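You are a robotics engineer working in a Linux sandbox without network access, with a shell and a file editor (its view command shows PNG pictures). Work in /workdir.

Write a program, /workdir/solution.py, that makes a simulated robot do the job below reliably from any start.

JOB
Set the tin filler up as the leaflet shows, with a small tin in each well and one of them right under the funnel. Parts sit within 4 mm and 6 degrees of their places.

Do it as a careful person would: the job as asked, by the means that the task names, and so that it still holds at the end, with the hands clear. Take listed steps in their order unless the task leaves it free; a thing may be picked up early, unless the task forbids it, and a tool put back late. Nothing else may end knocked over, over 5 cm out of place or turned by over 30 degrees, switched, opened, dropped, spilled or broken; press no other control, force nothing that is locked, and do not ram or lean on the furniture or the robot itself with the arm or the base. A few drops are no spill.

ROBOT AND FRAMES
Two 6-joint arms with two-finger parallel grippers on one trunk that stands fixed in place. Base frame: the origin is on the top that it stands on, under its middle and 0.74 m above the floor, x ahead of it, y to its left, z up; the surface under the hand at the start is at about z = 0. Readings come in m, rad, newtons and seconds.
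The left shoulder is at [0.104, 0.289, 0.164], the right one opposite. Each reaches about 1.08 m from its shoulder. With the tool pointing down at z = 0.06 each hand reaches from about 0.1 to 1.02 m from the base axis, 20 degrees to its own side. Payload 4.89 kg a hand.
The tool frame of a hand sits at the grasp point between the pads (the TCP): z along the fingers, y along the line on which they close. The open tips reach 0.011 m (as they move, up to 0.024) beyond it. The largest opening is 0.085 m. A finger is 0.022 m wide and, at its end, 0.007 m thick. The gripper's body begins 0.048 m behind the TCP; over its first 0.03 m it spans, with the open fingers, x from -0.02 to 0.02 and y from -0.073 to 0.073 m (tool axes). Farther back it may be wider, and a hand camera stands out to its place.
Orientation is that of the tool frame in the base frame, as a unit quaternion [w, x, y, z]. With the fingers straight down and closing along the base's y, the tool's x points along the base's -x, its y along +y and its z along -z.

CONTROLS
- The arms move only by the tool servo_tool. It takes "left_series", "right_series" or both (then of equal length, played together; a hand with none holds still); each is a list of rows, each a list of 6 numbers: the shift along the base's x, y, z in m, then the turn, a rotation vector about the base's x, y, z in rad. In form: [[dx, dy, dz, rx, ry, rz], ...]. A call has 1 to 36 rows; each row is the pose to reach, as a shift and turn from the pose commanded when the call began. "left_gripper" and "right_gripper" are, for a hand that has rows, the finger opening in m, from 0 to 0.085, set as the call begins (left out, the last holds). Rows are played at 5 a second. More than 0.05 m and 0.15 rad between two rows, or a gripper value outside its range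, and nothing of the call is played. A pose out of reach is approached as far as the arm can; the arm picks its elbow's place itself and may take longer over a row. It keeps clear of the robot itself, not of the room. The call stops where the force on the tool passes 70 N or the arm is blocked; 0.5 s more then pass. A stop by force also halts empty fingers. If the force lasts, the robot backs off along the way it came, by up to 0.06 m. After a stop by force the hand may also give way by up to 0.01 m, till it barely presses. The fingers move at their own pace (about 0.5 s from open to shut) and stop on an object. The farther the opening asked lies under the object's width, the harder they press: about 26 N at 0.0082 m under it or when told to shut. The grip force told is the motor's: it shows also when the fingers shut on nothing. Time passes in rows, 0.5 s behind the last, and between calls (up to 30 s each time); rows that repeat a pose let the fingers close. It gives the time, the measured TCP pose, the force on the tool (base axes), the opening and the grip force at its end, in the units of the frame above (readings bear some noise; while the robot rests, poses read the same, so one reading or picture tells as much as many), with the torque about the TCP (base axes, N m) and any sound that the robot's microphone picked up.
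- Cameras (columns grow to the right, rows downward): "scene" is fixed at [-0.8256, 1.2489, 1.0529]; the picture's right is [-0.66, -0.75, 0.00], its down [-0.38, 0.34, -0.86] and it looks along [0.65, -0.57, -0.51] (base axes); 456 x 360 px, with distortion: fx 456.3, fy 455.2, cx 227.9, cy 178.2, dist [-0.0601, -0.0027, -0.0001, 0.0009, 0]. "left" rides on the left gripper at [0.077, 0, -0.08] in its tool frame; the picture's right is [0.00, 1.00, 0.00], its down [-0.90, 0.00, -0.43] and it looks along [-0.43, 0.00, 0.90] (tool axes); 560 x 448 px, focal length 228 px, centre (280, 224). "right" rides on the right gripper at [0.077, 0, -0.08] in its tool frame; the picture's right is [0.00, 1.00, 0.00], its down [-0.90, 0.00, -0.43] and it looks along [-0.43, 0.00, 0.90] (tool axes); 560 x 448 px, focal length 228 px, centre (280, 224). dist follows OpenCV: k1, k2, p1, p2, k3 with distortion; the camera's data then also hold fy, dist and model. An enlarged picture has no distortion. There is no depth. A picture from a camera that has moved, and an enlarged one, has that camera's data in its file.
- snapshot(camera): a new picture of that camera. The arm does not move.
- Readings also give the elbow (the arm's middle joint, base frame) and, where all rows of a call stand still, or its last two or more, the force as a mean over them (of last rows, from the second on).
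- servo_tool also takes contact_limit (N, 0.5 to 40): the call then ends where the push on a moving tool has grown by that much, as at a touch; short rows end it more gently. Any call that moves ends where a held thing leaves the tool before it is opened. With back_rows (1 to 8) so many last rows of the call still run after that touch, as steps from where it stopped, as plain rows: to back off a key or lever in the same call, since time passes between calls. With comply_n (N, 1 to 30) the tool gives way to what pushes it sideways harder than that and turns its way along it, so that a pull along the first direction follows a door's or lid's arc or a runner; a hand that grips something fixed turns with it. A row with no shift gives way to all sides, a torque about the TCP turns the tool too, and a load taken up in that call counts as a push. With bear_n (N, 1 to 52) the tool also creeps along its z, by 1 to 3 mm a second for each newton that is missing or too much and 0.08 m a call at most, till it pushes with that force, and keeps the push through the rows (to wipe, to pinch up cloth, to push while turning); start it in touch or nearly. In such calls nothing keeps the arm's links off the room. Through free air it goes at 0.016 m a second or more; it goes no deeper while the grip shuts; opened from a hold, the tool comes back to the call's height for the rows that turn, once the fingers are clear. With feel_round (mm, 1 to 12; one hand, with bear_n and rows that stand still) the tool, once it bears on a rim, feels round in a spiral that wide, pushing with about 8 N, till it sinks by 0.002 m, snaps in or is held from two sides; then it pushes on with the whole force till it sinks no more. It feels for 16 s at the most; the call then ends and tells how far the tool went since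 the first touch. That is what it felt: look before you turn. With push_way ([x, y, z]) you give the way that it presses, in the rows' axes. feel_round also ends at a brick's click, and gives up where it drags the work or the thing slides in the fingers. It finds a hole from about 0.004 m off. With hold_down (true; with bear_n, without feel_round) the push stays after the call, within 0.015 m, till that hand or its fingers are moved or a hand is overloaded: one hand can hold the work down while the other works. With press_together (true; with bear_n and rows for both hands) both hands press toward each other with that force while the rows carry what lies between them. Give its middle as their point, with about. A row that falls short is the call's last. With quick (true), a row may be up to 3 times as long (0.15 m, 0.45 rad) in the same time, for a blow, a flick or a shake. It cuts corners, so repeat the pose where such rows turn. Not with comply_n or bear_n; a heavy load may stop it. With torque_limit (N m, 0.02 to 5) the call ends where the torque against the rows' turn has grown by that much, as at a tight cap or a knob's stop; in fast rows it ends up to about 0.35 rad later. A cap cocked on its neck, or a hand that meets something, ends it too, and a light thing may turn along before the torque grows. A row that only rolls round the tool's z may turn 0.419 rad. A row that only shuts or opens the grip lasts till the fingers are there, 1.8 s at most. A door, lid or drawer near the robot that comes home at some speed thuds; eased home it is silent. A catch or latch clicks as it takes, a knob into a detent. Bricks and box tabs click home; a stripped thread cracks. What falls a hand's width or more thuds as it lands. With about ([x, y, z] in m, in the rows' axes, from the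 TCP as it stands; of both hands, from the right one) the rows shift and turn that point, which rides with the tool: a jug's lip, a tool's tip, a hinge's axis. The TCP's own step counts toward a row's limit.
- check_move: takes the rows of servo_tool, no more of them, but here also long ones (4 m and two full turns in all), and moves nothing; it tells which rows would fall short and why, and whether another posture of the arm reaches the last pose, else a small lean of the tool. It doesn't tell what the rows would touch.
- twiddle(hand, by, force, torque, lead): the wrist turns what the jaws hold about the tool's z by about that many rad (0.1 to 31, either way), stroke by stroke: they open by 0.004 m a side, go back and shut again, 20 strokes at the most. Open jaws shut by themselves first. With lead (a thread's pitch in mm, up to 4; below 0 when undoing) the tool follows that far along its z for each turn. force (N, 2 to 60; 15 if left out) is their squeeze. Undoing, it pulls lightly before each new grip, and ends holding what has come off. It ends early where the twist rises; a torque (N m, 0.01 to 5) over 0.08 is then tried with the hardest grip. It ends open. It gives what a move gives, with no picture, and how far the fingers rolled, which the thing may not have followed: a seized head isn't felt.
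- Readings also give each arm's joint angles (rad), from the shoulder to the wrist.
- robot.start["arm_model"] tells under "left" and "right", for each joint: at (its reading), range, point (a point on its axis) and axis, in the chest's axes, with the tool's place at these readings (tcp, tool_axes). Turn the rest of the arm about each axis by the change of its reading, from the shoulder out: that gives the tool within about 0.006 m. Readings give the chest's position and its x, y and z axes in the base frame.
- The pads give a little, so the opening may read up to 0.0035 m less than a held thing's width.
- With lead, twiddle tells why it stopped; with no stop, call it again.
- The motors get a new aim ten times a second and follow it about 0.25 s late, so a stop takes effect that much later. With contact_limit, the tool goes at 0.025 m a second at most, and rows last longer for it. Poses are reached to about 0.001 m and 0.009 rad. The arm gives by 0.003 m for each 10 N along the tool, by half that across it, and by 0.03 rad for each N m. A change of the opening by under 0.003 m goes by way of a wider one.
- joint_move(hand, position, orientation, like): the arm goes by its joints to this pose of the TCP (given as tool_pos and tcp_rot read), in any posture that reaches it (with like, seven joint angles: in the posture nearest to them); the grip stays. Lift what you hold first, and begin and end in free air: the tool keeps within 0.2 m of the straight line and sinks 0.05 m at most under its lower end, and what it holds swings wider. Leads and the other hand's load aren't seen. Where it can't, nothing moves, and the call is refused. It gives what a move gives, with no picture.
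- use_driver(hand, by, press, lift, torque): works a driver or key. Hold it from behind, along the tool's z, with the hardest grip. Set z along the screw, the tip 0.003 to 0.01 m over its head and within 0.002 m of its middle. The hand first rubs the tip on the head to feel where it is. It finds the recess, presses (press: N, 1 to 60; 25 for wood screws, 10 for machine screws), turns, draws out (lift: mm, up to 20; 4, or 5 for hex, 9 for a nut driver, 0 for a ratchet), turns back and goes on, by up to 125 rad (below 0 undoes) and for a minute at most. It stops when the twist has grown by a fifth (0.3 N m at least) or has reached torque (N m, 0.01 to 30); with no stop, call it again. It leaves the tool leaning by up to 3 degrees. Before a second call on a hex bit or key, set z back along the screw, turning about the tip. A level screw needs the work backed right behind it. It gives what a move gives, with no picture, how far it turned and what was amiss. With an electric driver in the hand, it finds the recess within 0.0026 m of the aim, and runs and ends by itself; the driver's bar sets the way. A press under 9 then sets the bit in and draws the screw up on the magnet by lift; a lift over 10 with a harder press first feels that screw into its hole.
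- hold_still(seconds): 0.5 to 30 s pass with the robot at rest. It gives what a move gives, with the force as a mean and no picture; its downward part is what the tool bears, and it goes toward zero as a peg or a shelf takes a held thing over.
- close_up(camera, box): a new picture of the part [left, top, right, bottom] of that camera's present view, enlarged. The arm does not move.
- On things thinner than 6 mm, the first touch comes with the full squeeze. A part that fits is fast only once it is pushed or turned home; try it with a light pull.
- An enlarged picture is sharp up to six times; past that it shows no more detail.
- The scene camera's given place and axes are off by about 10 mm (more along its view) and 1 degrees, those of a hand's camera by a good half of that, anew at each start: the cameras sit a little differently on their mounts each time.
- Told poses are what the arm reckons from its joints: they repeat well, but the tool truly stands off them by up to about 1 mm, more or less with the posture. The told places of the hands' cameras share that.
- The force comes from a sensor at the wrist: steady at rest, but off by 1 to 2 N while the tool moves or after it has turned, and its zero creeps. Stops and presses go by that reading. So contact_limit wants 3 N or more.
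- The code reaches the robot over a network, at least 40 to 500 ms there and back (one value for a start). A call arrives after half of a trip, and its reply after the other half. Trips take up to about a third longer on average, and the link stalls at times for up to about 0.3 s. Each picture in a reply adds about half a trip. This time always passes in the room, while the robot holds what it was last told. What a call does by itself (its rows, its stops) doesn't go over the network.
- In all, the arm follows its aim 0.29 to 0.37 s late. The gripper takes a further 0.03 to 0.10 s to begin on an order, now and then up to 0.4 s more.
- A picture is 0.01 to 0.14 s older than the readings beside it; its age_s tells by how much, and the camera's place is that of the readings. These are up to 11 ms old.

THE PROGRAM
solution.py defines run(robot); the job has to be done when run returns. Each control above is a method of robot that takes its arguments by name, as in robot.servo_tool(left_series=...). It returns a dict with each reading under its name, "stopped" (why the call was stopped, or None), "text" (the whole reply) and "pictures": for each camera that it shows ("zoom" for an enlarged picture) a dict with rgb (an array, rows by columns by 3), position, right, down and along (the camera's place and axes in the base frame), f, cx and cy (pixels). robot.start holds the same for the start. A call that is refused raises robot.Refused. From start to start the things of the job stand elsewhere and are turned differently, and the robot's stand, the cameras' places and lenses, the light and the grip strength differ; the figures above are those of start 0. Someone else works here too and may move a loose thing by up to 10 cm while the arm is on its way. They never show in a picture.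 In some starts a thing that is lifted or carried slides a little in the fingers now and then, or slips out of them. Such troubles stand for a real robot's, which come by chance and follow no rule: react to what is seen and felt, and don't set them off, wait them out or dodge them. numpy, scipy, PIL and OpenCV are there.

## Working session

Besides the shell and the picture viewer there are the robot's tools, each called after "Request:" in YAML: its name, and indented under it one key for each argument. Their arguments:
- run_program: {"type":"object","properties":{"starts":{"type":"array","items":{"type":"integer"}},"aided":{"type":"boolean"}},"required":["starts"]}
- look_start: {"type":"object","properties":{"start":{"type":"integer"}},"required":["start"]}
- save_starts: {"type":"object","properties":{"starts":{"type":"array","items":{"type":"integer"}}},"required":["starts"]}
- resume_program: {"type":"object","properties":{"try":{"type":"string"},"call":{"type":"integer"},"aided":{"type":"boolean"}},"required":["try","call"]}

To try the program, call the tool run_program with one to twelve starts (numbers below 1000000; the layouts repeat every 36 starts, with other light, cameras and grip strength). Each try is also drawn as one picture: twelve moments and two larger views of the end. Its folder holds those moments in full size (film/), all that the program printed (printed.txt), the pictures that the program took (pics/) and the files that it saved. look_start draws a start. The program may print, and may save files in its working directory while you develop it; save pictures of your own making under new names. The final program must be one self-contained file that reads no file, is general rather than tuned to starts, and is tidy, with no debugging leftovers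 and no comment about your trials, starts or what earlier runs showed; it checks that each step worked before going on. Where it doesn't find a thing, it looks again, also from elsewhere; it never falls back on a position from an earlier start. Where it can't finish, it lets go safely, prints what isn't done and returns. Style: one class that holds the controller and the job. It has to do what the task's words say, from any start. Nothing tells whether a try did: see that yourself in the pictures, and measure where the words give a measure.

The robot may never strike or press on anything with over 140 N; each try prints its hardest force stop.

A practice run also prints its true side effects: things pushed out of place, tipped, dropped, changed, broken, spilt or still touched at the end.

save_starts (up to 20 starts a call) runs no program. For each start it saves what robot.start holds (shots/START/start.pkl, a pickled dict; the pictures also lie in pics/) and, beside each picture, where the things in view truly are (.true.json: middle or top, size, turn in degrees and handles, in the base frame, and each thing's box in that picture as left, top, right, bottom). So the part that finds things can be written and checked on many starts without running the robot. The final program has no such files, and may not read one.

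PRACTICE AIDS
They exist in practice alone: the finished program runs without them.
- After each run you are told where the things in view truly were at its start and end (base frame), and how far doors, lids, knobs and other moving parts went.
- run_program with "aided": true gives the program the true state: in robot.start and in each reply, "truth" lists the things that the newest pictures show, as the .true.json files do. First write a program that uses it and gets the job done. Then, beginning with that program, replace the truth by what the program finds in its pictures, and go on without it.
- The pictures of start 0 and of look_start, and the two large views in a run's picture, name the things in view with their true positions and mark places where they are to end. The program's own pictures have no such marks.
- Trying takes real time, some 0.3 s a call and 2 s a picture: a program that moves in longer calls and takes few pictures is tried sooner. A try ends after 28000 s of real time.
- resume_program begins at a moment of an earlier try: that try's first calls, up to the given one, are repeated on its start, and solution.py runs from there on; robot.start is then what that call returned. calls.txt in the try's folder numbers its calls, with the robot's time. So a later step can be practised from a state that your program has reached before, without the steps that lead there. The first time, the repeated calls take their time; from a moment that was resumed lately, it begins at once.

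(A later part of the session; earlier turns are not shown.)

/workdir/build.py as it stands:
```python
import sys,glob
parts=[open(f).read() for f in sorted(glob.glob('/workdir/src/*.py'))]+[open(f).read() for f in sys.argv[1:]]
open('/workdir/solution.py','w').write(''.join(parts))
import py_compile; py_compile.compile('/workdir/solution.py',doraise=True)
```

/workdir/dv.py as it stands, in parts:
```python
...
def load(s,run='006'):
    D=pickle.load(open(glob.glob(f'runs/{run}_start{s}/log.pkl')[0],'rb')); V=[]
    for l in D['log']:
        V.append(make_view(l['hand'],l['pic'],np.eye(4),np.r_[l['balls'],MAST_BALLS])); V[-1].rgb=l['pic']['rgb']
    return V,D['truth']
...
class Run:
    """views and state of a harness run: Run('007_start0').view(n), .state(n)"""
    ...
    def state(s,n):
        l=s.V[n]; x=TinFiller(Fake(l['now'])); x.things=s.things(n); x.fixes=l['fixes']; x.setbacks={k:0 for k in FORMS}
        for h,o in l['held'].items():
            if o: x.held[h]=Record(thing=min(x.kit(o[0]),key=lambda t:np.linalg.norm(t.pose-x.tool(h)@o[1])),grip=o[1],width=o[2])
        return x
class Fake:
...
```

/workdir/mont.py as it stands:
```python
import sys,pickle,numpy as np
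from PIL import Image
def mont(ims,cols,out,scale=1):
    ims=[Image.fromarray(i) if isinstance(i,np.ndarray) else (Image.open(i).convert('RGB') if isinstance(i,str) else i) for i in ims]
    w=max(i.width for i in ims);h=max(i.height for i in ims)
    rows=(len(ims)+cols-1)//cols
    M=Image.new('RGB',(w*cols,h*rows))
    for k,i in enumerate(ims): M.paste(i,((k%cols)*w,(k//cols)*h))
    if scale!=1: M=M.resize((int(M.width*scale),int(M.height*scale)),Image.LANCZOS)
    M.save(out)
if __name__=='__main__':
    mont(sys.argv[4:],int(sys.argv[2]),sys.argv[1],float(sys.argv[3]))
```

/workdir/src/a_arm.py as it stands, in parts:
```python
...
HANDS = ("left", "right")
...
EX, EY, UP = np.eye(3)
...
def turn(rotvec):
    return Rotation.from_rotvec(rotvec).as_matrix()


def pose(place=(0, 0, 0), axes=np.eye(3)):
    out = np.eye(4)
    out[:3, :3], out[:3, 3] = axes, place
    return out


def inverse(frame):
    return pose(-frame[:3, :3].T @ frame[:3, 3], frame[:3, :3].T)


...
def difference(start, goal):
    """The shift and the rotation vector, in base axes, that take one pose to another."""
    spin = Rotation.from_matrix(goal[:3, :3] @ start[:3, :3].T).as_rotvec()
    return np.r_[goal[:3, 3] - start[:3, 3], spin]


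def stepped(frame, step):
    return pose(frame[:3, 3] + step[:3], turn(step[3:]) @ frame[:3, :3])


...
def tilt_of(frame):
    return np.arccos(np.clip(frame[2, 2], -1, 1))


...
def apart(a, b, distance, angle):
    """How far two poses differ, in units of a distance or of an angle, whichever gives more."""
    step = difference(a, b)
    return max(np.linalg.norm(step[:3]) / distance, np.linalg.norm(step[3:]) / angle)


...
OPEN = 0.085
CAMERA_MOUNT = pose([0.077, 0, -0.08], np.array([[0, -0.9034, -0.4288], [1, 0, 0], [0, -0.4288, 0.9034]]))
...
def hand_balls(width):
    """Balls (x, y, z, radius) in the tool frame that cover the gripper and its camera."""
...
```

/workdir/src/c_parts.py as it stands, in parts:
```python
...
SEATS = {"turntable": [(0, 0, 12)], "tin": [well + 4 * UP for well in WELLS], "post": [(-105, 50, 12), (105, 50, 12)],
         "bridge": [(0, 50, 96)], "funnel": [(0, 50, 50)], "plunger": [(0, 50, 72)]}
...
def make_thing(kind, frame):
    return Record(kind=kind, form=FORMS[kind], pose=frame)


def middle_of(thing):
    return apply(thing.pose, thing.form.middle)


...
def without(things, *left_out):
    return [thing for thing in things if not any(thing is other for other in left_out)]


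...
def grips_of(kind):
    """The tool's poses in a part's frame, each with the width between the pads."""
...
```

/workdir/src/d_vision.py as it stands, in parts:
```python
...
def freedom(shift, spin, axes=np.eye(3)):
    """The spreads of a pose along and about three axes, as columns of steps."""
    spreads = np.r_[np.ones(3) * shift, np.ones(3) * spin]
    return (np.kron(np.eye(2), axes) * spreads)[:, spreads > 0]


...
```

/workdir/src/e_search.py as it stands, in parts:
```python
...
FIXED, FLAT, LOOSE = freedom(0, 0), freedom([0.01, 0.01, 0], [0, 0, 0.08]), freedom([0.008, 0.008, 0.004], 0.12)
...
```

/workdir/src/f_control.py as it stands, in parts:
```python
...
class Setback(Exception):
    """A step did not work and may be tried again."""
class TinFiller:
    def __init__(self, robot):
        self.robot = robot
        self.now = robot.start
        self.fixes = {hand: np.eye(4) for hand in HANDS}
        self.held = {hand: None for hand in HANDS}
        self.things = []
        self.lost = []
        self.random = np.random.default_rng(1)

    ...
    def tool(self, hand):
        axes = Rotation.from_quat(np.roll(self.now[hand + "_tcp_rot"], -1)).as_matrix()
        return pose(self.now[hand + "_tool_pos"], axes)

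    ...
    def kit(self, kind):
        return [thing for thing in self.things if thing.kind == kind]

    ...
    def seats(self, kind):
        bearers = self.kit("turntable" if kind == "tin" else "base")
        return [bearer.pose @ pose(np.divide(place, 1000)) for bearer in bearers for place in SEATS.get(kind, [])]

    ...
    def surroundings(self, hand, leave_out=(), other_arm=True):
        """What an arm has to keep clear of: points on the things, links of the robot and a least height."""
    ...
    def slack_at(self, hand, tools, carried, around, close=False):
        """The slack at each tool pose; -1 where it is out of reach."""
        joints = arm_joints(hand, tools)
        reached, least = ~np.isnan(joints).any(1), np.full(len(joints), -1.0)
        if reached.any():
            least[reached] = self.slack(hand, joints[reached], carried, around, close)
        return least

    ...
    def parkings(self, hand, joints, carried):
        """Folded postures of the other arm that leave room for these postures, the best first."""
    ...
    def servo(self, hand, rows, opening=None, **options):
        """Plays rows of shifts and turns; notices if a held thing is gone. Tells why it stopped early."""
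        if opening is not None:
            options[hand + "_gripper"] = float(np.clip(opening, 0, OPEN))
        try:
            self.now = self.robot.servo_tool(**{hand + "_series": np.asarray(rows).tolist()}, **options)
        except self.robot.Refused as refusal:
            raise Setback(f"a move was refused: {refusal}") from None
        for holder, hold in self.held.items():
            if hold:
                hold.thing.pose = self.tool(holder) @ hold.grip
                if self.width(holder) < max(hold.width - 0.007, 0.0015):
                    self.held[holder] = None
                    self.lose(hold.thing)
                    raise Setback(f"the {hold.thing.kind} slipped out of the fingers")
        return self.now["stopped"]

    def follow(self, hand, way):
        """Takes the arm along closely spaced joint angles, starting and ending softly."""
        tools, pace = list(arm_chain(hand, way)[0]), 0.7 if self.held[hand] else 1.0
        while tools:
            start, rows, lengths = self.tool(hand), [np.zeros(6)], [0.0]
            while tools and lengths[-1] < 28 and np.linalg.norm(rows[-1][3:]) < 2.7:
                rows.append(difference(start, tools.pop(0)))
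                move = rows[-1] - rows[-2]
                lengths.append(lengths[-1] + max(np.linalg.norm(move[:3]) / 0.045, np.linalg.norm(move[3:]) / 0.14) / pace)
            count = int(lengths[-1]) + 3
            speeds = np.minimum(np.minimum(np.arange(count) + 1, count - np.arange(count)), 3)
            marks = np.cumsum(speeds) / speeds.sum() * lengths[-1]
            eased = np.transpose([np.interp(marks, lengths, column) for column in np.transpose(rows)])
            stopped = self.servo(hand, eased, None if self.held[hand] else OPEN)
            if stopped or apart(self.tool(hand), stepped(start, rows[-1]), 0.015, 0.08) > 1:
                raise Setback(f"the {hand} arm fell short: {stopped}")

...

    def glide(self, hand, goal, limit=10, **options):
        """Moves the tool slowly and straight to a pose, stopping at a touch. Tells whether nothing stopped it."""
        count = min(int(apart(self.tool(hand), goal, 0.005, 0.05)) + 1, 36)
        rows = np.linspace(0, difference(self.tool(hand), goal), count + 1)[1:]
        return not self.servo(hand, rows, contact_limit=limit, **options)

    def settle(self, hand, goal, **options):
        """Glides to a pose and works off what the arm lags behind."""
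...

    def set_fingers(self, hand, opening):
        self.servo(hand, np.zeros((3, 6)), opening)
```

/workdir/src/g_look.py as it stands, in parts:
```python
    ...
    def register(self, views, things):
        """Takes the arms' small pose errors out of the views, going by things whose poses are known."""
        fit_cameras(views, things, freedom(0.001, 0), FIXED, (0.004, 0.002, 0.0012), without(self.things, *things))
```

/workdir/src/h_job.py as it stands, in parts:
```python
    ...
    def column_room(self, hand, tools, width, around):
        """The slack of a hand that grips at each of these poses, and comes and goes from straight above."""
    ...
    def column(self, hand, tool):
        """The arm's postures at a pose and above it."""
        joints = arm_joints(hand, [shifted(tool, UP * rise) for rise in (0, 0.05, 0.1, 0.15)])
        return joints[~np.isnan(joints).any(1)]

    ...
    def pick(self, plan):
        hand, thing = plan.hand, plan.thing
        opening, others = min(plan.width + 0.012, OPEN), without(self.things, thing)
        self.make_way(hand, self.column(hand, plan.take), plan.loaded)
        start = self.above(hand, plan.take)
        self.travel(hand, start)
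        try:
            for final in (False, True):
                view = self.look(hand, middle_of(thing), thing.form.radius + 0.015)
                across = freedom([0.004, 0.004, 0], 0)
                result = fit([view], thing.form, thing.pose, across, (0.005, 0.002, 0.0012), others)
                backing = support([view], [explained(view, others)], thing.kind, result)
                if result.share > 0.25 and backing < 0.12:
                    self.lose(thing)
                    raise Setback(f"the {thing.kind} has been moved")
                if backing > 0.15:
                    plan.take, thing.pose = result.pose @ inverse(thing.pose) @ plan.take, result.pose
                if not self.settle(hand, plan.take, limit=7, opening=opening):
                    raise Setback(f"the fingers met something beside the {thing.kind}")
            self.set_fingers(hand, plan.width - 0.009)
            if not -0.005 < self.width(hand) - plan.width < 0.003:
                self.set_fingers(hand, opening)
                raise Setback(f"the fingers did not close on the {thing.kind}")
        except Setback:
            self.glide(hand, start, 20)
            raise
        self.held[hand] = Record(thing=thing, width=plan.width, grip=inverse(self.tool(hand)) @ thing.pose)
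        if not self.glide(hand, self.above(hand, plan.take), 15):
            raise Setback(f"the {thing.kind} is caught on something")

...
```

```bash
cd /workdir; sed -n '12,100p' runs/007_start12/trace.txt | cut -c1-240
```

```text
[35 45s c3]    . r 10 [-54.4 257.7  -0.7] {'gripper': 0.085} lag [ 0.2 -0.7  0.1 -7.1  1.4  2. ] F [-0.1 -1.9  1.3] w85.3 g0.1  
[39 51s c3]    . r 22 [  1.4 122.9   0.8] {'gripper': 0.085} lag [-0.1  0.8  0.1 -3.6 -2.2  1.3] F [-0.1  1.4 -1.3] w85.3 g0.1  
[40 52s c3]    . r 3 [-0.8  6.  -0.6] {'gripper': 0.085} lag [-0.2 -0.2  0.5  2.4  3.2 -0.2] F [-0.1  1.9 -1.5] w85.3 g0.0  
[44 52s c5] mounts [-7.7 -4.3  2.9  0.4  6.8  6.2] [ -3.1  -2.  -17.7  11.8  -2.4   8.7]
[44 52s c5] refit base [4, 5, 8, 9, 10, 11, 14, 15, 16, 17, 21, 22, 23, 24, 29, 32, 33, 34, 37, 38, 42, 43, 44] sup 0.55 share 11.37 moved [-0.  0.  0.] err[0.3 0.6 0. ] T0.0/0 Y-18.7/-19.0
[44 52s c5] refit base [4, 5, 8, 9, 10, 11, 14, 15, 16, 17, 21, 22, 23, 24, 29, 32, 33, 34, 37, 38, 42, 43, 44] sup 0.43 share 11.35 moved [-0.  0.  0.] err[0.3 0.5 0. ] T0.0/0 Y161.3/-19.0
[44 52s c6] search leaflet ['0.51@[ 614.  -103.3  132.2]T63', '0.51@[ 614.  -103.3  132.2]T63', '0.51@[ 614.  -103.3  132.2]T63', '0.35@[613.9 -36.  132.2]T63', '0.35@[613.9 -89.3 132.2]T63']
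[44 52s c6] identify leaflet ['0.51 err[-26.    1.7  -0.8] T62.5/0 Y0.1/-90.0']
[44 52s c9] search grey tray ['0.27@[368.3 396.5  44.8]T0', '0.20@[369.7 399.1  44.8]T0', '0.16@[368.2 396.5  44.8]T0', '0.15@[373.3 396.6  44.8]T0', '0.14@[ 362.8 -193.6   44.8]T0']
[44 52s c9] identify grey tray ['0.27 err[-0.7  0.5 -0.3] T0.0/0 Y-89.0/-89.0']
[44 52s c11] search black tray ['0.26@[ 362.8 -193.6    5.5]T0', '0.25@[ 362.7 -193.6    5.5]T0', '0.17@[ 445.6 -193.3    5.5]T0', '0.16@[ 332.4 -224.     5.5]T0', '0.15@[ 399.9 -223.7    5.5]T0']
[44 52s c11] identify black tray ['0.26 err[-2.2  1.4 -0.5] T0.0/0 Y-89.7/-90.0']
[44 52s c13] search turntable ['0.30@[ 415.2 -194.    28. ]T0', '0.30@[ 415.1 -194.    28. ]T0', '0.13@[ 420.4 -144.9   24.7]T3', '0.12@[ 457.1 -221.4   28. ]T0', '0.11@[ 369.8 -214.5   28. ]T0']
[44 52s c13] identify turntable ['0.30 err[0.2 1.  0. ] T0.0/0 Y-64.7/-65.0']
[44 52s c14] mounts [-7.  -3.1  2.2  2.   5.5  5.9] [ -3.3  -3.1 -17.7   8.6  -1.9   9.5]
[44 52s c18] search bridge ['0.27@[367.6 467.2  21.4]T2', '0.00@[ -12.  -468.    26.5]T8', '0.00@[-36.  492.   26.5]T8', '0.00@[-36.  452.   26.5]T8', '0.00@[ 20. 492.  10.]T0']
[44 52s c18] identify bridge ['0.27 err[-0.4  1.2 -1.6] T1.6/0 Y1.1/1.0']
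[44 52s c20] search tin ['0.39@[142.2 -97.3  10. ]T0', '0.33@[ 273.3 -265.9   15. ]T0', '0.31@[ 115.2 -243.4   10. ]T0', '0.12@[126.7 428.2  14.6]T6', '0.10@[594.7 288.5  14.1]T12']
[44 52s c20] identify tin ['0.39 err[0.2 0.7 0. ] T0.0/0', '0.33 err[0.3 1.1 0. ] T0.0/0', '0.31 err[0.2 0.6 0. ] T0.0/0']
[44 52s c27] search funnel ['0.39@[569.5 197.5  52.1]T0', '0.15@[ 217.1 -149.8   36.2]T96', '0.13@[ 217.6 -117.4   41.6]T96', '0.12@[ 216.6 -200.9   35.4]T96', '0.12@[554.7 356.4  29.3]T69']
[44 52s c27] identify funnel ['0.39 err[ 0.5  0.5 -0.9] T0.3/0']
[44 52s c35] search plunger ['0.32@[354.9 346.7  62.8]T0', '0.27@[355.  346.7  62.9]T0', '0.13@[571.1 299.   39.8]T120', '0.11@[ 315.1 -359.    23.8]T74', '0.10@[ 311.8 -401.8   21.2]T69']
[44 52s c35] identify plunger ['0.32 err[-0.1  0.7 -2.2] T0.2/0']
[44 52s c36] search post ['0.34@[259.2 379.9  55.4]T0', '0.31@[260.  319.9  55. ]T0', '0.21@[407.7 565.5  54.5]T3', '0.21@[   2.7 -364.8   54.1]T2', '0.19@[ 272.1 -498.5   55.1]T2']
[44 52s c36] identify post ['0.34 err[ 0.2 -0.1 -0.6] T0.2/0', '0.31 err[ 0.  -0.1 -1. ] T0.3/0']
[44 52s c36] do_step turntable
[44 52s c36] inspect turntable
[45 86s c37]    . r 11 [ 172.7 -293.1 -185.7] {'gripper': 0.085} lag [ 0.1  0.7 -0.4 -5.1  0.5 -3.8] F [ 0.   2.2 -1.4] w85.3 g0.0  
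[47 90s c37]    . r 14 [-105.5  -27.6   -0.4] {'gripper': 0.085} lag [ 0.2 -0.6  0.3 -1.4  1.5  2.6] F [ 1.9  2.3 -1.5] w85.3 g0.1  
[48 90s c37] refit turntable [46, 48] sup 0.40 share 2.00 moved [1. 0. 0.] err[0.9 0.9 0. ] T0.0/0 Y-65.0/-65.0
[48 90s c44] plan ('right', 0.29, 0.024, 'take', array([ 415.9, -194.1,   48.2]), array([  0.,   0., -10.]), 'put', array([250.5,  80.4,  55.2]), array([  0.,   0., -10.]))
[48 90s c44] pick
[49 100s c44]    . r 12 [ 68.2 -39.3   4.7] {'gripper': 0.085} lag [-0.1 -0.2 -0.5  0.4 -2.   1. ] F [ 0.3 -0.2  0.5] w85.3 g0.0  
[50 100s c44] fit turntable [50] sup 0.33 share 0.99 moved [-0.3 -0.1  0. ] err[0.6 0.8 0. ] T0.0/0 Y-65.0/-65.0
[51 106s c44]    . r 21 [  -0.4   -0.3 -100.5] {'t_limit': 7, 'gripper': 0.036} lag [-0.2  0.   0.9 -2.8  3.5  1. ] F [-0.5  0.6 -0.2] w36.0 g0.0  
[52 107s c44]    . r 1 [-0.2  0.   0.9] {'t_limit': 7, 'gripper': 0.036} lag [-0.1  0.4 -0.5  0.4 -2.  -6.8] F [ 0.2 -0.9 -0.2] w36.0 g0.1  
[53 108s c44]    . r 1 [-0.1  0.4 -0.5] {'t_limit': 7, 'gripper': 0.036} lag [ 0.5 -0.4 -0.3 -0.   0.   3.4] F [ 0.5  0.8 -0.8] w36.0 g0.1  
[54 108s c44] fit turntable [54] sup 0.01 share 0.85 moved [-2.5 -1.2  0. ] err[27.2  5.6  0. ] T0.0/0 Y-65.0/-65.0
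[55 113s c44]    . r 20 [ 0.8 -0.3 99.7] {'t_limit': 20} lag [0.2 0.  0.3 0.  0.  3.4] F [-0.4  0.2 -0.2] w36.0 g0.2  
[55 113s c44] pick raised Setback('the turntable has been moved')
[55 113s c44] do_step raised Setback('the turntable has been moved')
[55 113s c44] do_step turntable
[55 113s c44] find turntable
[56 115s c44]    . r 7 [-77.4  -0.1   5.9] {'gripper': 0.085} lag [-0.2  0.2 -0.6  3.9  3.2  0.8] F [ 0.7  2.1 -1.6] w84.7 g0.0  
[58 120s c45]    . r 14 [ 77.1 -77.1  -0.6] {'gripper': 0.085} lag [-0.2 -0.3  0.4  2.8 -0.  -0. ] F [ 0.8  0.9 -0.7] w84.7 g0.0  
[60 126s c45]    . l 25 [ 517.1 -378.9 -403.7] {'gripper': 0.085} lag [-0.1  0.1  0.3  2.8  1.   1.6] F [-1.7 -1.3  0.7] w85.3 g0.1  
[62 129s c46]    . r 6 [38.5  9.9  0.4] {'gripper': 0.085} lag [ 0.3  0.4  0.8  6.  -4.1 -1.6] F [ 0.2 -0.3 -0.3] w84.7 g0.0  
[63 129s c51] search turntable ['0.37@[ 386.2 -200.8   28. ]T0', '0.36@[ 386.2 -200.7   28. ]T0', '0.20@[ 386.2 -200.8   28. ]T0', '0.16@[ 386.2 -200.8   28. ]T0', '0.16@[ 386.  -200.7   28. ]T0']
[63 129s c51] identify turntable ['0.37 err[0.2 0.2 0. ] T0.0/0 Y-64.6/-65.0']
[63 129s c51] do_step turntable
[63 129s c51] inspect turntable
[64 135s c51]    . l 3 [-29.6  -6.5  -9.7] {'gripper': 0.085} lag [ 0.  -0.1 -0.1  0.2  1.7  1.7] F [-1.3 -1.4  0.8] w85.3 g0.0  
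[66 135s c52] refit turntable [65, 66] sup 0.47 share 2.00 moved [-0.7 -0.1 -0.9] err[-0.5  0.1 -0.9] T0.1/0 Y-64.6/-65.0
[66 135s c57] plan ('right', 0.48, 0.024, 'take', array([ 385.5, -200.8,   47.3]), array([  0.,  -0., -10.]), 'put', array([250.5,  80.4,  55.2]), array([  0.,   0., -10.]))
[66 135s c57] pick
[67 146s c57]    . l 17 [-289.5  359.8  413.5] {'gripper': 0.085} lag [-0.1  0.4 -0.4  3.9 -1.   3. ] F [-0.5 -0.5  0.3] w85.3 g0.1  
[68 151s c57]    . r 23 [-54.3  49.6  24.5] {'gripper': 0.085} lag [-0.3 -0.2 -0.6 -3.4  4.5 -3.4] F [ 0.   1.4 -0.7] w84.7 g0.0  
[69 154s c57]    . r 9 [-14.4  10.9 -30.8] {'gripper': 0.085} lag [-0.1 -0.4 -0.3  5.1 -4.2 -2.1] F [-0.7  2.  -1.5] w84.7 g0.1  
[70 154s c57] fit turntable [70] sup 0.35 share 0.99 moved [ 1. -0.  0.] err[ 0.5  0.1 -0.9] T0.1/0 Y-64.6/-65.0
[71 159s c57]    . r 21 [   0.9   -0.5 -100.3] {'t_limit': 7, 'gripper': 0.036} lag [-0.1  0.3  0.5  0.3  2.5  5.1] F [-0.3  0.5  0.1] w36.5 g0.1  
[72 160s c57]    . r 1 [-0.1  0.3  0.5] {'t_limit': 7, 'gripper': 0.036} lag [-0.   0.6 -0.5 -7.7 -3.9 -2.1] F [0.4 0.  0.2] w36.5 g0.1  
[73 161s c57]    . r 1 [-0.   0.6 -0.5] {'t_limit': 7, 'gripper': 0.036} lag [ 0.6 -0.3  0.6  0.3  2.5 -2.1] F [-0.3 -0.1 -0.2] w36.5 g0.0  
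[74 161s c57] fit turntable [74] sup 0.32 share 0.82 moved [ 0.2 -0.1  0. ] err[ 0.7 -0.  -0.9] T0.1/0 Y-64.6/-65.0
[75 162s c57]    . r 1 [ 0.8 -0.4  0.6] {'t_limit': 7, 'gripper': 0.036} lag [-0.6  0.  -0.6  0.3  2.5 -2.1] F [-0.3  0.  -0.4] w36.5 g0.1  
[76 163s c57]    . r 1 [-0.6  0.  -0.6] {'t_limit': 7, 'gripper': 0.036} lag [ 0.1  0.4  0.5  5.1 -4.2  5.1] F [0.3 0.2 0. ] w36.5 g0.1  
[77 164s c57]    . r 1 [0.1 0.4 0.5] {'t_limit': 7, 'gripper': 0.036} lag [ 0.2 -0.7 -0.1  0.3  2.5 -2.1] F [-0.2  0.3  0. ] w36.5 g0.0  
[78 166s c57]    . r 3 [0. 0. 0.] {'gripper': 0.015} lag [-0.1  0.   0.   0.   0.   0. ] F [-0.1  0.1 -0.2] w24.1 g26.5  
[79 170s c58]    . r 16 [ 0.1 -0.7 79.9] {'t_limit': 15} lag [ 0.5  0.3 -0.4  0.3  2.5 -2.1] F [ 0.5  0.2 -2.2] w24.1 g26.3  
[79 170s c58] place
[80 174s c58]    . r 13 [-135.7  281.7   -2.5] {} lag [-0.6  0.2  0.2  4.  -7.5  1.3] F [ 0.9 -1.9 -1. ] w24.1 g26.3  
[81 178s c58]    . l 18 [ 246.6  -69.1 -313.6] {'gripper': 0.085} lag [ 0.  -0.1 -0.1 -1.9  0.4 -2.7] F [-0.8 -1.2  1.9] w85.3 g0.1  
[83 178s c58] register raised ValueError('could not broadcast input array from shape (118,3) into shape (118,6)')
[83 178s c58] place raised ValueError('could not broadcast input array from shape (118,3) into shape (118,6)')
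[83 178s c58] do_step raised ValueError('could not broadcast input array from shape (118,3) into shape (118,6)')
[83 178s c58] Traceback (most recent call last):
  File "solution.py", line 1461, in run
    try: x.work()
         ~~~~~~^^
  File "solution.py", line 1368, in work
    self.do_step(kind)
    ~~~~~~~~~~~~^^^^^^
  File "solution.py", line 1433, in f
    try: r=old(s,*a,**k)
           ~~~^^^^^^^^^^
  File "solution.py", line 1358, in do_step
    self.place(plan)
    ~~~~~~~~~~^^^^^^
  File "solution.py", line 1433, in f
    try: r=old(s,*a,**k)
```

```bash
cd /workdir && python3 - <<'E'
from dv import *
R=Run('007_start12')
for n in list(R.V)[::4]:
    l=R.V[n]; x=R.state(n); p=l['pic']
    C=pose(p['position'],np.column_stack([p['right'],p['down'],p['along']])); T=x.tool(l['hand'])
    print(n,difference(CAMERA_MOUNT,inverse(T)@C)*1000,l['now'][l['hand']+'_tool_pos'],np.degrees(Rotation.from_matrix(T[:3,:3]@np.diag([-1,1,-1])).as_rotvec()).round(2),p.get('age_s'))
print(R.V[50]['now'].keys())
E
grep -h -A40 'do_step' runs/007_start20/trace.txt | grep -v '   \.' | cut -c1-200 | head -8
```

```text
3 [-0.0008  0.3948  0.3992 -1.1696 -1.5659  0.2482] [0.4867, 0.3597, 0.3299] [-0.11  0.    0.11] 0.046
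8 [ 0.3865 -0.3183  0.4558  0.5101 -2.0989 -2.9251] [0.3341, 0.2209, 0.3306] [   0.31   -0.15 -149.26] 0.025
13 [ 0.6749 -0.1099  0.2801  0.035  -3.3467  0.0239] [0.2801, -0.0375, 0.3291] [ -0.13  -0.13 -90.08] 0.024
17 [ 1.0753  0.1895  0.279   0.5373 -3.9277  0.6088] [0.2801, -0.0375, 0.3291] [ -0.13  -0.13 -90.08] 0.016
23 [-1.1336  0.1035  0.2917  0.4242 -0.5199  0.4386] [0.2807, -0.1658, 0.3298] [-0.12  0.   74.63] 0.02
31 [-2.7449 -0.111   5.1822 -0.2848 -3.0201 -0.2361] [0.3345, -0.2207, 0.3307] [ -0.15   0.15 149.15] 0.03
36 [-2.1299  0.1813  4.6682 -0.3333 -1.8754 -2.3191] [0.2799, 0.0377, 0.3299] [ 0.25 -0.38 89.84] 0.035
42 [-2.2829 -0.2698  4.7608  1.8713 -0.8179 -0.8209] [0.2808, 0.166, 0.3295] [  0.    -0.25 -74.47] 0.037
48 [-2.1658 -0.5295  4.5018 -0.4335 -0.5169 -0.4036] [0.3477, -0.1548, 0.1435] [ -5.95 -22.52 -29.76] 0.027
59 [-2.553   0.5     4.8026  0.4305 -2.2159 -1.3108] [0.4158, -0.2712, 0.1534] [ 17.92 -17.92  88.7 ] 0.044
66 [-2.8076  0.5593  4.814  -1.7015 -1.8173 -0.5339] [0.4539, -0.2617, 0.153] [ 23.94 -13.5  118.16] 0.024
83 [ 0.2548 -0.5087  0.425   0.6288 -1.1472 -1.1642] [0.3822, 0.1566, 0.2443] [ -29.88   -7.94 -147.23] 0.02
dict_keys(['stopped', 't', 'left_tool_pos', 'left_tcp_rot', 'left_wrist_force', 'left_wrist_torque', 'left_width', 'left_grasp_force', 'left_joint angles', 'left_elbow', 'right_tool_pos', 'right_tcp_rot', 'right_wrist_force', 'right_wrist_torque', 'right_width', 'right_grasp_force', 'right_joint angles', 'right_elbow', "right joints allow a turn about the tool's z of", 'chest position', 'chest axes'])
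[44 64s c38] do_step turntable
[44 64s c38] inspect turntable
[48 104s c39] refit turntable [46, 48] sup 0.48 share 2.00 moved [ 0.4 -0.5  0. ] err[ 0.  -0.3 -0. ] T0.0/0 Y9.5/10.0
[48 104s c45] plan ('right', 0.47, 0.024, 'take', array([ 412. , -210.3,   48.2]), array([  0.,   0., -10.]), 'put', array([206.8,  57.5,  55.2]), array([  0.,   0., -10.]))
[48 104s c45] pick
[50 114s c45] fit turntable [50] sup 0.45 share 0.99 moved [-0.1  0.3  0. ] err[-0.1  0.  -0. ] T0.0/0 Y9.5/10.0
[54 123s c45] fit turntable [54] sup 0.41 share 0.74 moved [ 0.4 -0.2  0. ] err[ 0.2 -0.2 -0. ] T0.0/0 Y9.5/10.0
[59 133s c45] place
```

```bash
cd /workdir && python3 - <<'E'
s=open('src/g_look.py').read()
s=s.replace("freedom(0.001, 0), FIXED","freedom(0.0008, 0.001), FIXED")
open('src/g_look.py','w').write(s)
s=open('src/f_control.py').read()
s=s.replace('''        self.things = []
''','''        self.aims = {hand: self.tool(hand) for hand in HANDS}
        self.things = []
''')
s=s.replace('''            raise Setback(f"a move was refused: {refusal}") from None
''','''            raise Setback(f"a move was refused: {refusal}") from None
        aim, tool = stepped(self.aims[hand], rows[-1]), self.tool(hand)
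        kept = not self.now["stopped"] and apart(aim, tool, 0.002, 0.02) < 1
        self.aims[hand] = stepped(aim, 0.25 * difference(aim, tool)) if kept else tool
''')
s=s.replace("start, rows, lengths = self.tool(hand), [np.zeros(6)], [0.0]","start, rows, lengths = self.aims[hand], [np.zeros(6)], [0.0]")
a=s.index("    def glide("); b=s.index("    def set_fingers")
s=s[:a]+'''    def glide(self, hand, goal, limit=10, **options):
        """Moves the tool slowly and straight to a pose, stopping at a touch. Tells whether nothing stopped it."""
        count = min(int(apart(self.aims[hand], goal, 0.005, 0.05)) + 1, 36)
        rows = np.linspace(0, difference(self.aims[hand], goal), count + 1)[1:]
        return not self.servo(hand, rows, contact_limit=limit, **options)

'''+s[b:]
open('src/f_control.py','w').write(s)
s=open('src/h_job.py').read()
s=s.replace("self.settle(","self.glide(")
open('src/h_job.py','w').write(s)
E
python3 build.py dev_tail.py
cat > t7.py <<'E'
from dv import *
def why(x,t,goals):
    step=180 if t.kind=='bridge' else 15
    spins=np.array([pose(axes=turn(UP*np.radians(a))) for a in range(0,360,step)])
    print(t.kind,middle_of(t),np.degrees(tilt_of(t.pose)))
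    for h in HANDS:
        ar=x.surroundings(h,[t],False); out=[]
        for grip,w in grips_of(t.kind):
            T=t.pose@spins@grip; T=T[(T[:,2,2]<0.05)&(np.abs(T[:,2,1])<0.55)]
            if not len(T): out.append('-'); continue
            a=x.slack_at(h,T,hand_balls(w),ar,True); b=np.minimum(a,x.slack_at(h,T,hand_balls(min(OPEN,w+0.012)),ar,True)); c=x.column_room(h,T,w,ar)
            pk=[len(x.parkings(h,x.column(h,k),hand_balls(OPEN))) for k in T[c>=0]]
            out.append(f'{a.max()*1000:.1f}/{b.max()*1000:.1f}/{(c>=0).sum()}/{max(pk,default=0)}')
        print('  ',h,*out)
if __name__=='__main__':
  for s,kind,i in [(7,'tin',1),(8,'tin',2),(26,'tin',1),(0,'funnel',0),(10,'funnel',0),(26,'bridge',0),(11,'bridge',0)]:
    x=TinFiller(Fake(pickle.load(open(f'shots/{s}/start.pkl','rb')))); x.setbacks={k:0 for k in SEATS}
    x.things=[make_thing(k,p) for k,p in pickle.load(open(f'v/known{s}.pkl','rb'))]
    if kind!='tin': x.things=without(x.things,*x.kit('post'))
    print(s,end=' '); why(x,x.kit(kind)[i],x.seats(kind))
E
python3 t7.py
```

```text
7 tin [ 0.2239 -0.4162  0.015 ] 0.0
   left -11.7/-11.7/0/0 3.6/3.6/3/4 3.6/3.6/4/4 - -
   right -1000.0/-1000.0/0/0 3.6/3.6/2/8 3.6/3.6/8/8 - -
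8 tin [ 0.0277 -0.2769  0.01  ] 0.0
   left 7.7/7.7/13/0 2.2/2.2/2/4 2.2/2.2/4/4 - -
   right -1000.0/-1000.0/0/0 2.2/2.2/4/6 2.2/2.2/7/6 - -
26 tin [ 0.1764 -0.3555  0.01  ] 0.0
   left -7.6/-7.6/0/0 -0.4/-0.4/0/0 2.2/2.2/7/4 - -
   right -1000.0/-1000.0/0/0 -0.4/-0.4/0/0 2.2/2.2/8/8 - -
0 funnel [0.3406 0.2649 0.0318] 95.89577649798757
   left - -3.2/-3.6/0/0 -4.5/-4.5/0/0 -2.2/-3.4/0/0 -2.2/-3.4/0/0 -7.5/-7.5/0/0 -35.4/-35.4/0/0 -3.0/-3.6/0/0 -3.0/-3.6/0/0 -3.1/-3.7/0/0 -3.1/-3.7/0/0 -11.0/-11.0/0/0 -1.4/-4.0/0/0
   right - -3.2/-3.6/0/0 -4.3/-4.3/0/0 -2.2/-3.4/0/0 -2.2/-3.4/0/0 -32.7/-32.7/0/0 -37.0/-37.0/0/0 -3.0/-3.6/0/0 -3.0/-3.6/0/0 -3.1/-3.7/0/0 -3.1/-3.7/0/0 -12.8/-12.8/0/0 -1.4/-4.0/0/0
10 funnel [0.3881 0.2076 0.0328] 75.2946716677396
   left -1000.0/-1000.0/0/0 8.1/8.1/2/8 8.1/8.1/2/8 8.8/8.8/2/8 8.8/8.8/2/8 6.8/6.8/1/8 6.8/6.8/1/8 1.1/1.1/1/8 1.1/1.1/1/8 -1.6/-1.6/0/0 -1.6/-1.6/0/0 -23.4/-23.4/0/0 -21.9/-21.9/0/0
   right -67.3/-67.3/0/0 0.2/-2.3/0/0 8.1/8.1/2/8 -1000.0/-1000.0/0/0 8.8/8.8/2/7 6.8/6.8/1/8 6.8/6.8/1/8 -1000.0/-1000.0/0/0 7.0/7.0/2/7 -17.6/-17.6/0/0 -1.6/-1.6/0/0 -1000.0/-1000.0/0/0 -1000.0/-1000.0/0/0
26 bridge [0.407  0.3195 0.0187] 13.386841080608773
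   left -10.0/-10.0/0/0 -10.0/-10.0/0/0 1.4/-2.5/0/0 1.4/-2.5/0/0 -2.9/-4.0/0/0 -9.0/-9.0/0/0 -8.0/-8.7/0/0 -8.0/-8.7/0/0
   right -10.0/-10.0/0/0 -10.0/-10.0/0/0 1.4/-2.5/0/0 1.4/-2.5/0/0 -2.9/-4.0/0/0 -9.0/-9.0/0/0 -8.0/-8.7/0/0 -8.0/-8.7/0/0
11 bridge [0.2522 0.4611 0.0211] 4.267313072637746
   left -1000.0/-1000.0/0/0 -1000.0/-1000.0/0/0 -1000.0/-1000.0/0/0 -1000.0/-1000.0/0/0 9.2/9.2/1/8 9.2/9.2/1/8 9.9/9.9/1/8 9.9/9.9/1/8
   right -13.1/-13.1/0/0 -13.2/-13.2/0/0 3.0/3.0/0/0 3.0/3.0/0/0 9.2/9.2/0/0 9.2/9.2/0/0 9.9/9.9/0/0 9.9/9.9/0/0
```

Request:
run_program:
  starts: [12,15,20]
  aided: true

```text
start 12: the program ran to its end; ended at 546 s after 277 calls; force stops 0; side effects: none; picture: runs/008_start12/film.png
truly, at the start (base frame, m): filler base middle [0.256, 0.097, 0.018], turned -19.0 degrees; turntable middle [0.415, -0.195, 0.028], turned -65.0 degrees; small tin middle [0.142, -0.098, 0.01], turned -100.0 degrees; small tin middle [0.115, -0.244, 0.01], turned 32.0 degrees; small tin middle [0.273, -0.267, 0.015], turned -90.0 degrees; filler post middle [0.259, 0.38, 0.056], turned -89.0 degrees; filler post middle [0.26, 0.32, 0.056], turned -89.0 degrees; funnel bridge middle [0.368, 0.466, 0.023], turned 1.0 degrees; dropping funnel middle [0.569, 0.197, 0.053], turned -99.0 degrees; plunger middle [0.355, 0.346, 0.065], turned -89.0 degrees; filler leaflet middle [0.64, -0.105, 0.133], turned -90.0 degrees; pink sock middle [0.615, 0.309, 0.016], its own corners (two of the hem, then the upper outer ends) [[0.684, 0.298, 0.01], [0.577, 0.289, 0.049], [0.658, 0.307, 0.002], [0.659, 0.252, 0.009]], the middle of its top edge [0.611, 0.353, 0.001], 40% lying open; grey parts tray middle [0.369, 0.396, 0.045], turned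 -89.0 degrees; black parts tray middle [0.365, -0.195, 0.006], turned -90.0 degrees
truly, at the end (base frame, m): filler base middle [0.256, 0.097, 0.018], turned -19.0 degrees; turntable middle [0.251, 0.08, 0.037], turned -19.0 degrees; small tin middle [0.284, 0.042, 0.028], turned -75.0 degrees; small tin middle [0.267, 0.127, 0.028], turned 72.0 degrees; small tin middle [0.201, 0.07, 0.028], turned -79.0 degrees; filler post middle [0.167, 0.161, 0.065], turned -102.0 degrees; filler post middle [0.366, 0.094, 0.065], turned -131.0 degrees; funnel bridge middle [0.267, 0.126, 0.104], turned -19.0 degrees; dropping funnel middle [0.267, 0.127, 0.105], turned -124.0 degrees; plunger middle [0.267, 0.127, 0.132], turned -130.0 degrees; black parts tray middle [0.365, -0.195, 0.006], turned -90.0 degrees; grey parts tray middle [0.369, 0.396, 0.045], turned -89.0 degrees; filler leaflet middle [0.64, -0.105, 0.133], turned -90.0 degrees; pink sock middle [0.615, 0.309, 0.016], its own corners (two of the hem, then the upper outer ends) [[0.684, 0.298, 0.01], [0.577, 0.289, 0.049], [0.658, 0.307, 0.002], [0.659, 0.252, 0.009]], the middle of its top edge [0.611, 0.353, 0.001], 40% lying open
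Not done: []
calls 277 pics 123 t 545 cpu 92

start 15: the program ran to its end; ended at 577 s after 243 calls; force stops 0; side effects: none; picture: runs/008_start15/film.png
truly, at the start (base frame, m): filler base middle [0.348, 0.095, 0.018], turned 89.0 degrees; turntable middle [0.417, -0.181, 0.028], turned -65.0 degrees; small tin middle [0.276, -0.108, 0.015], turned -90.0 degrees; small tin middle [0.152, -0.09, 0.01], turned 169.0 degrees; small tin middle [0.123, -0.24, 0.01], turned 45.0 degrees; filler post middle [0.255, 0.37, 0.056], turned -90.0 degrees; filler post middle [0.255, 0.31, 0.056], turned -90.0 degrees; funnel bridge middle [0.365, 0.455, 0.023], turned 0.0 degrees; dropping funnel middle [0.557, 0.367, 0.027], turned -70.0 degrees; plunger middle [0.35, 0.335, 0.065], turned -90.0 degrees; filler leaflet middle [0.64, -0.105, 0.133], turned -90.0 degrees; pink sock middle [0.615, 0.308, 0.016], its own corners (two of the hem, then the upper outer ends) [[0.685, 0.297, 0.01], [0.577, 0.288, 0.049], [0.658, 0.307, 0.002], [0.659, 0.252, 0.009]], the middle of its top edge [0.611, 0.352, 0.001], 41% lying open; grey parts tray middle [0.365, 0.385, 0.045], turned -90.0 degrees; pink sock middle [0.547, 0.601, 0.011], its own corners (two of the hem, then the upper outer ends) [[0.469, 0.563, 0.003], [0.573, 0.598, 0.019], [0.566, 0.584, 0.002], [0.55, 0.603, 0.001]], the middle of its top edge [0.549, 0.682, 0.005], 45% lying open; black parts tray middle [0.367, -0.181, 0.006], turned -90.0 degrees; cream muslin middle [0.33, 0.604, 0.017], its own corners [[0.439, 0.57, 0.001], [0.339, 0.588, 0.001], [0.252, 0.687, 0.002], [0.359, 0.556, 0.051]], 24% lying open
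truly, at the end (base frame, m): filler base middle [0.348, 0.095, 0.018], turned 89.0 degrees; turntable middle [0.367, 0.095, 0.037], turned -31.0 degrees; small tin middle [0.391, 0.051, 0.028], turned -61.0 degrees; small tin middle [0.316, 0.096, 0.028], turned -114.0 degrees; small tin middle [0.392, 0.137, 0.028], turned 96.0 degrees; filler post middle [0.319, 0.2, 0.065], turned -116.0 degrees; filler post middle [0.255, 0.31, 0.056], turned -90.0 degrees; funnel bridge middle [0.365, 0.455, 0.023], turned 0.0 degrees; dropping funnel middle [0.557, 0.367, 0.027], turned -70.0 degrees; plunger middle [0.35, 0.335, 0.065], turned -90.0 degrees; grey parts tray middle [0.365, 0.385, 0.045], turned -90.0 degrees; green face cloth middle [0.329, -0.425, 0.031], its own corners [[0.356, -0.38, 0.003], [0.256, -0.392, 0.003], [0.268, -0.475, 0.003], [0.434, -0.418, 0.005]], 18% lying open; pink sock middle [0.615, 0.308, 0.016], its own corners (two of the hem, then the upper outer ends) [[0.685, 0.297, 0.01], [0.577, 0.288, 0.049], [0.658, 0.307, 0.002], [0.659, 0.252, 0.009]], the middle of its top edge [0.611, 0.352, 0.001], 41% lying open; black parts tray middle [0.367, -0.181, 0.006], turned -90.0 degrees; filler leaflet middle [0.64, -0.105, 0.133], turned -90.0 degrees; cream muslin middle [0.33, 0.604, 0.017], its own corners [[0.439, 0.57, 0.001], [0.339, 0.588, 0.001], [0.252, 0.687, 0.002], [0.359, 0.556, 0.051]], 24% lying open
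Setback: the tin slipped out of the fingers
Setback: the tin does not go into its place
Setback: a post is not where it was
Setback: no grip takes the post to its place
Setback: no grip takes the post to its place
Not done: ['post', 'bridge', 'funnel', 'plunger']
calls 243 pics 106 t 576 cpu 85

start 20: the program ran to its end; ended at 573 s after 231 calls; force stops 0; side effects: none; picture: runs/008_start20/film.png
truly, at the start (base frame, m): filler base middle [0.208, 0.075, 0.018], turned -5.0 degrees; turntable middle [0.412, -0.21, 0.028], turned 10.0 degrees; small tin middle [0.273, -0.123, 0.015], turned -90.0 degrees; small tin middle [0.273, -0.267, 0.015], turned -90.0 degrees; filler post middle [0.255, 0.37, 0.056], turned -90.0 degrees; filler post middle [0.255, 0.31, 0.056], turned -90.0 degrees; funnel bridge middle [0.365, 0.455, 0.023], turned 0.0 degrees; dropping funnel middle [0.462, 0.246, 0.053], turned 44.0 degrees; plunger middle [0.303, 0.311, 0.024], turned 15.0 degrees; filler leaflet middle [0.641, -0.077, 0.133], turned -89.0 degrees; pink sock middle [0.615, 0.308, 0.016], its own corners (two of the hem, then the upper outer ends) [[0.684, 0.298, 0.01], [0.577, 0.288, 0.049], [0.658, 0.307, 0.002], [0.659, 0.252, 0.009]], the middle of its top edge [0.611, 0.352, 0.001], 40% lying open; grey parts tray middle [0.365, 0.385, 0.045], turned -90.0 degrees; black parts tray middle [0.365, -0.195, 0.006], turned -90.0 degrees; pink sock middle [0.547, 0.601, 0.011], its own corners (two of the hem, then the upper outer ends) [[0.469, 0.563, 0.003], [0.573, 0.598, 0.019], [0.566, 0.584, 0.002], [0.55, 0.603, 0.001]], the middle of its top edge [0.549, 0.682, 0.005], 45% lying open
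truly, at the end (base frame, m): filler base middle [0.208, 0.075, 0.018], turned -5.0 degrees; turntable middle [0.207, 0.058, 0.037], turned -5.0 degrees; small tin middle [0.247, 0.03, 0.028], turned -80.0 degrees; small tin middle [0.162, 0.036, 0.028], turned -33.0 degrees; small tin middle [0.211, 0.107, 0.028], turned -65.0 degrees; filler post middle [0.315, 0.099, 0.065], turned -135.0 degrees; filler post middle [0.255, 0.31, 0.056], turned -90.0 degrees; funnel bridge middle [0.365, 0.455, 0.023], turned 0.0 degrees; dropping funnel middle [0.462, 0.246, 0.053], turned 44.0 degrees; plunger middle [0.303, 0.311, 0.024], turned 15.0 degrees; green face cloth middle [0.329, -0.425, 0.031], its own corners [[0.356, -0.38, 0.003], [0.256, -0.392, 0.003], [0.268, -0.475, 0.003], [0.434, -0.418, 0.005]], 18% lying open
Setback: the turntable has been moved
Setback: a post is not where it was
Setback: a post is not where it was
Setback: a post is not where it was
Not done: ['post', 'bridge', 'funnel', 'plunger']
calls 231 pics 106 t 573 cpu 97
```

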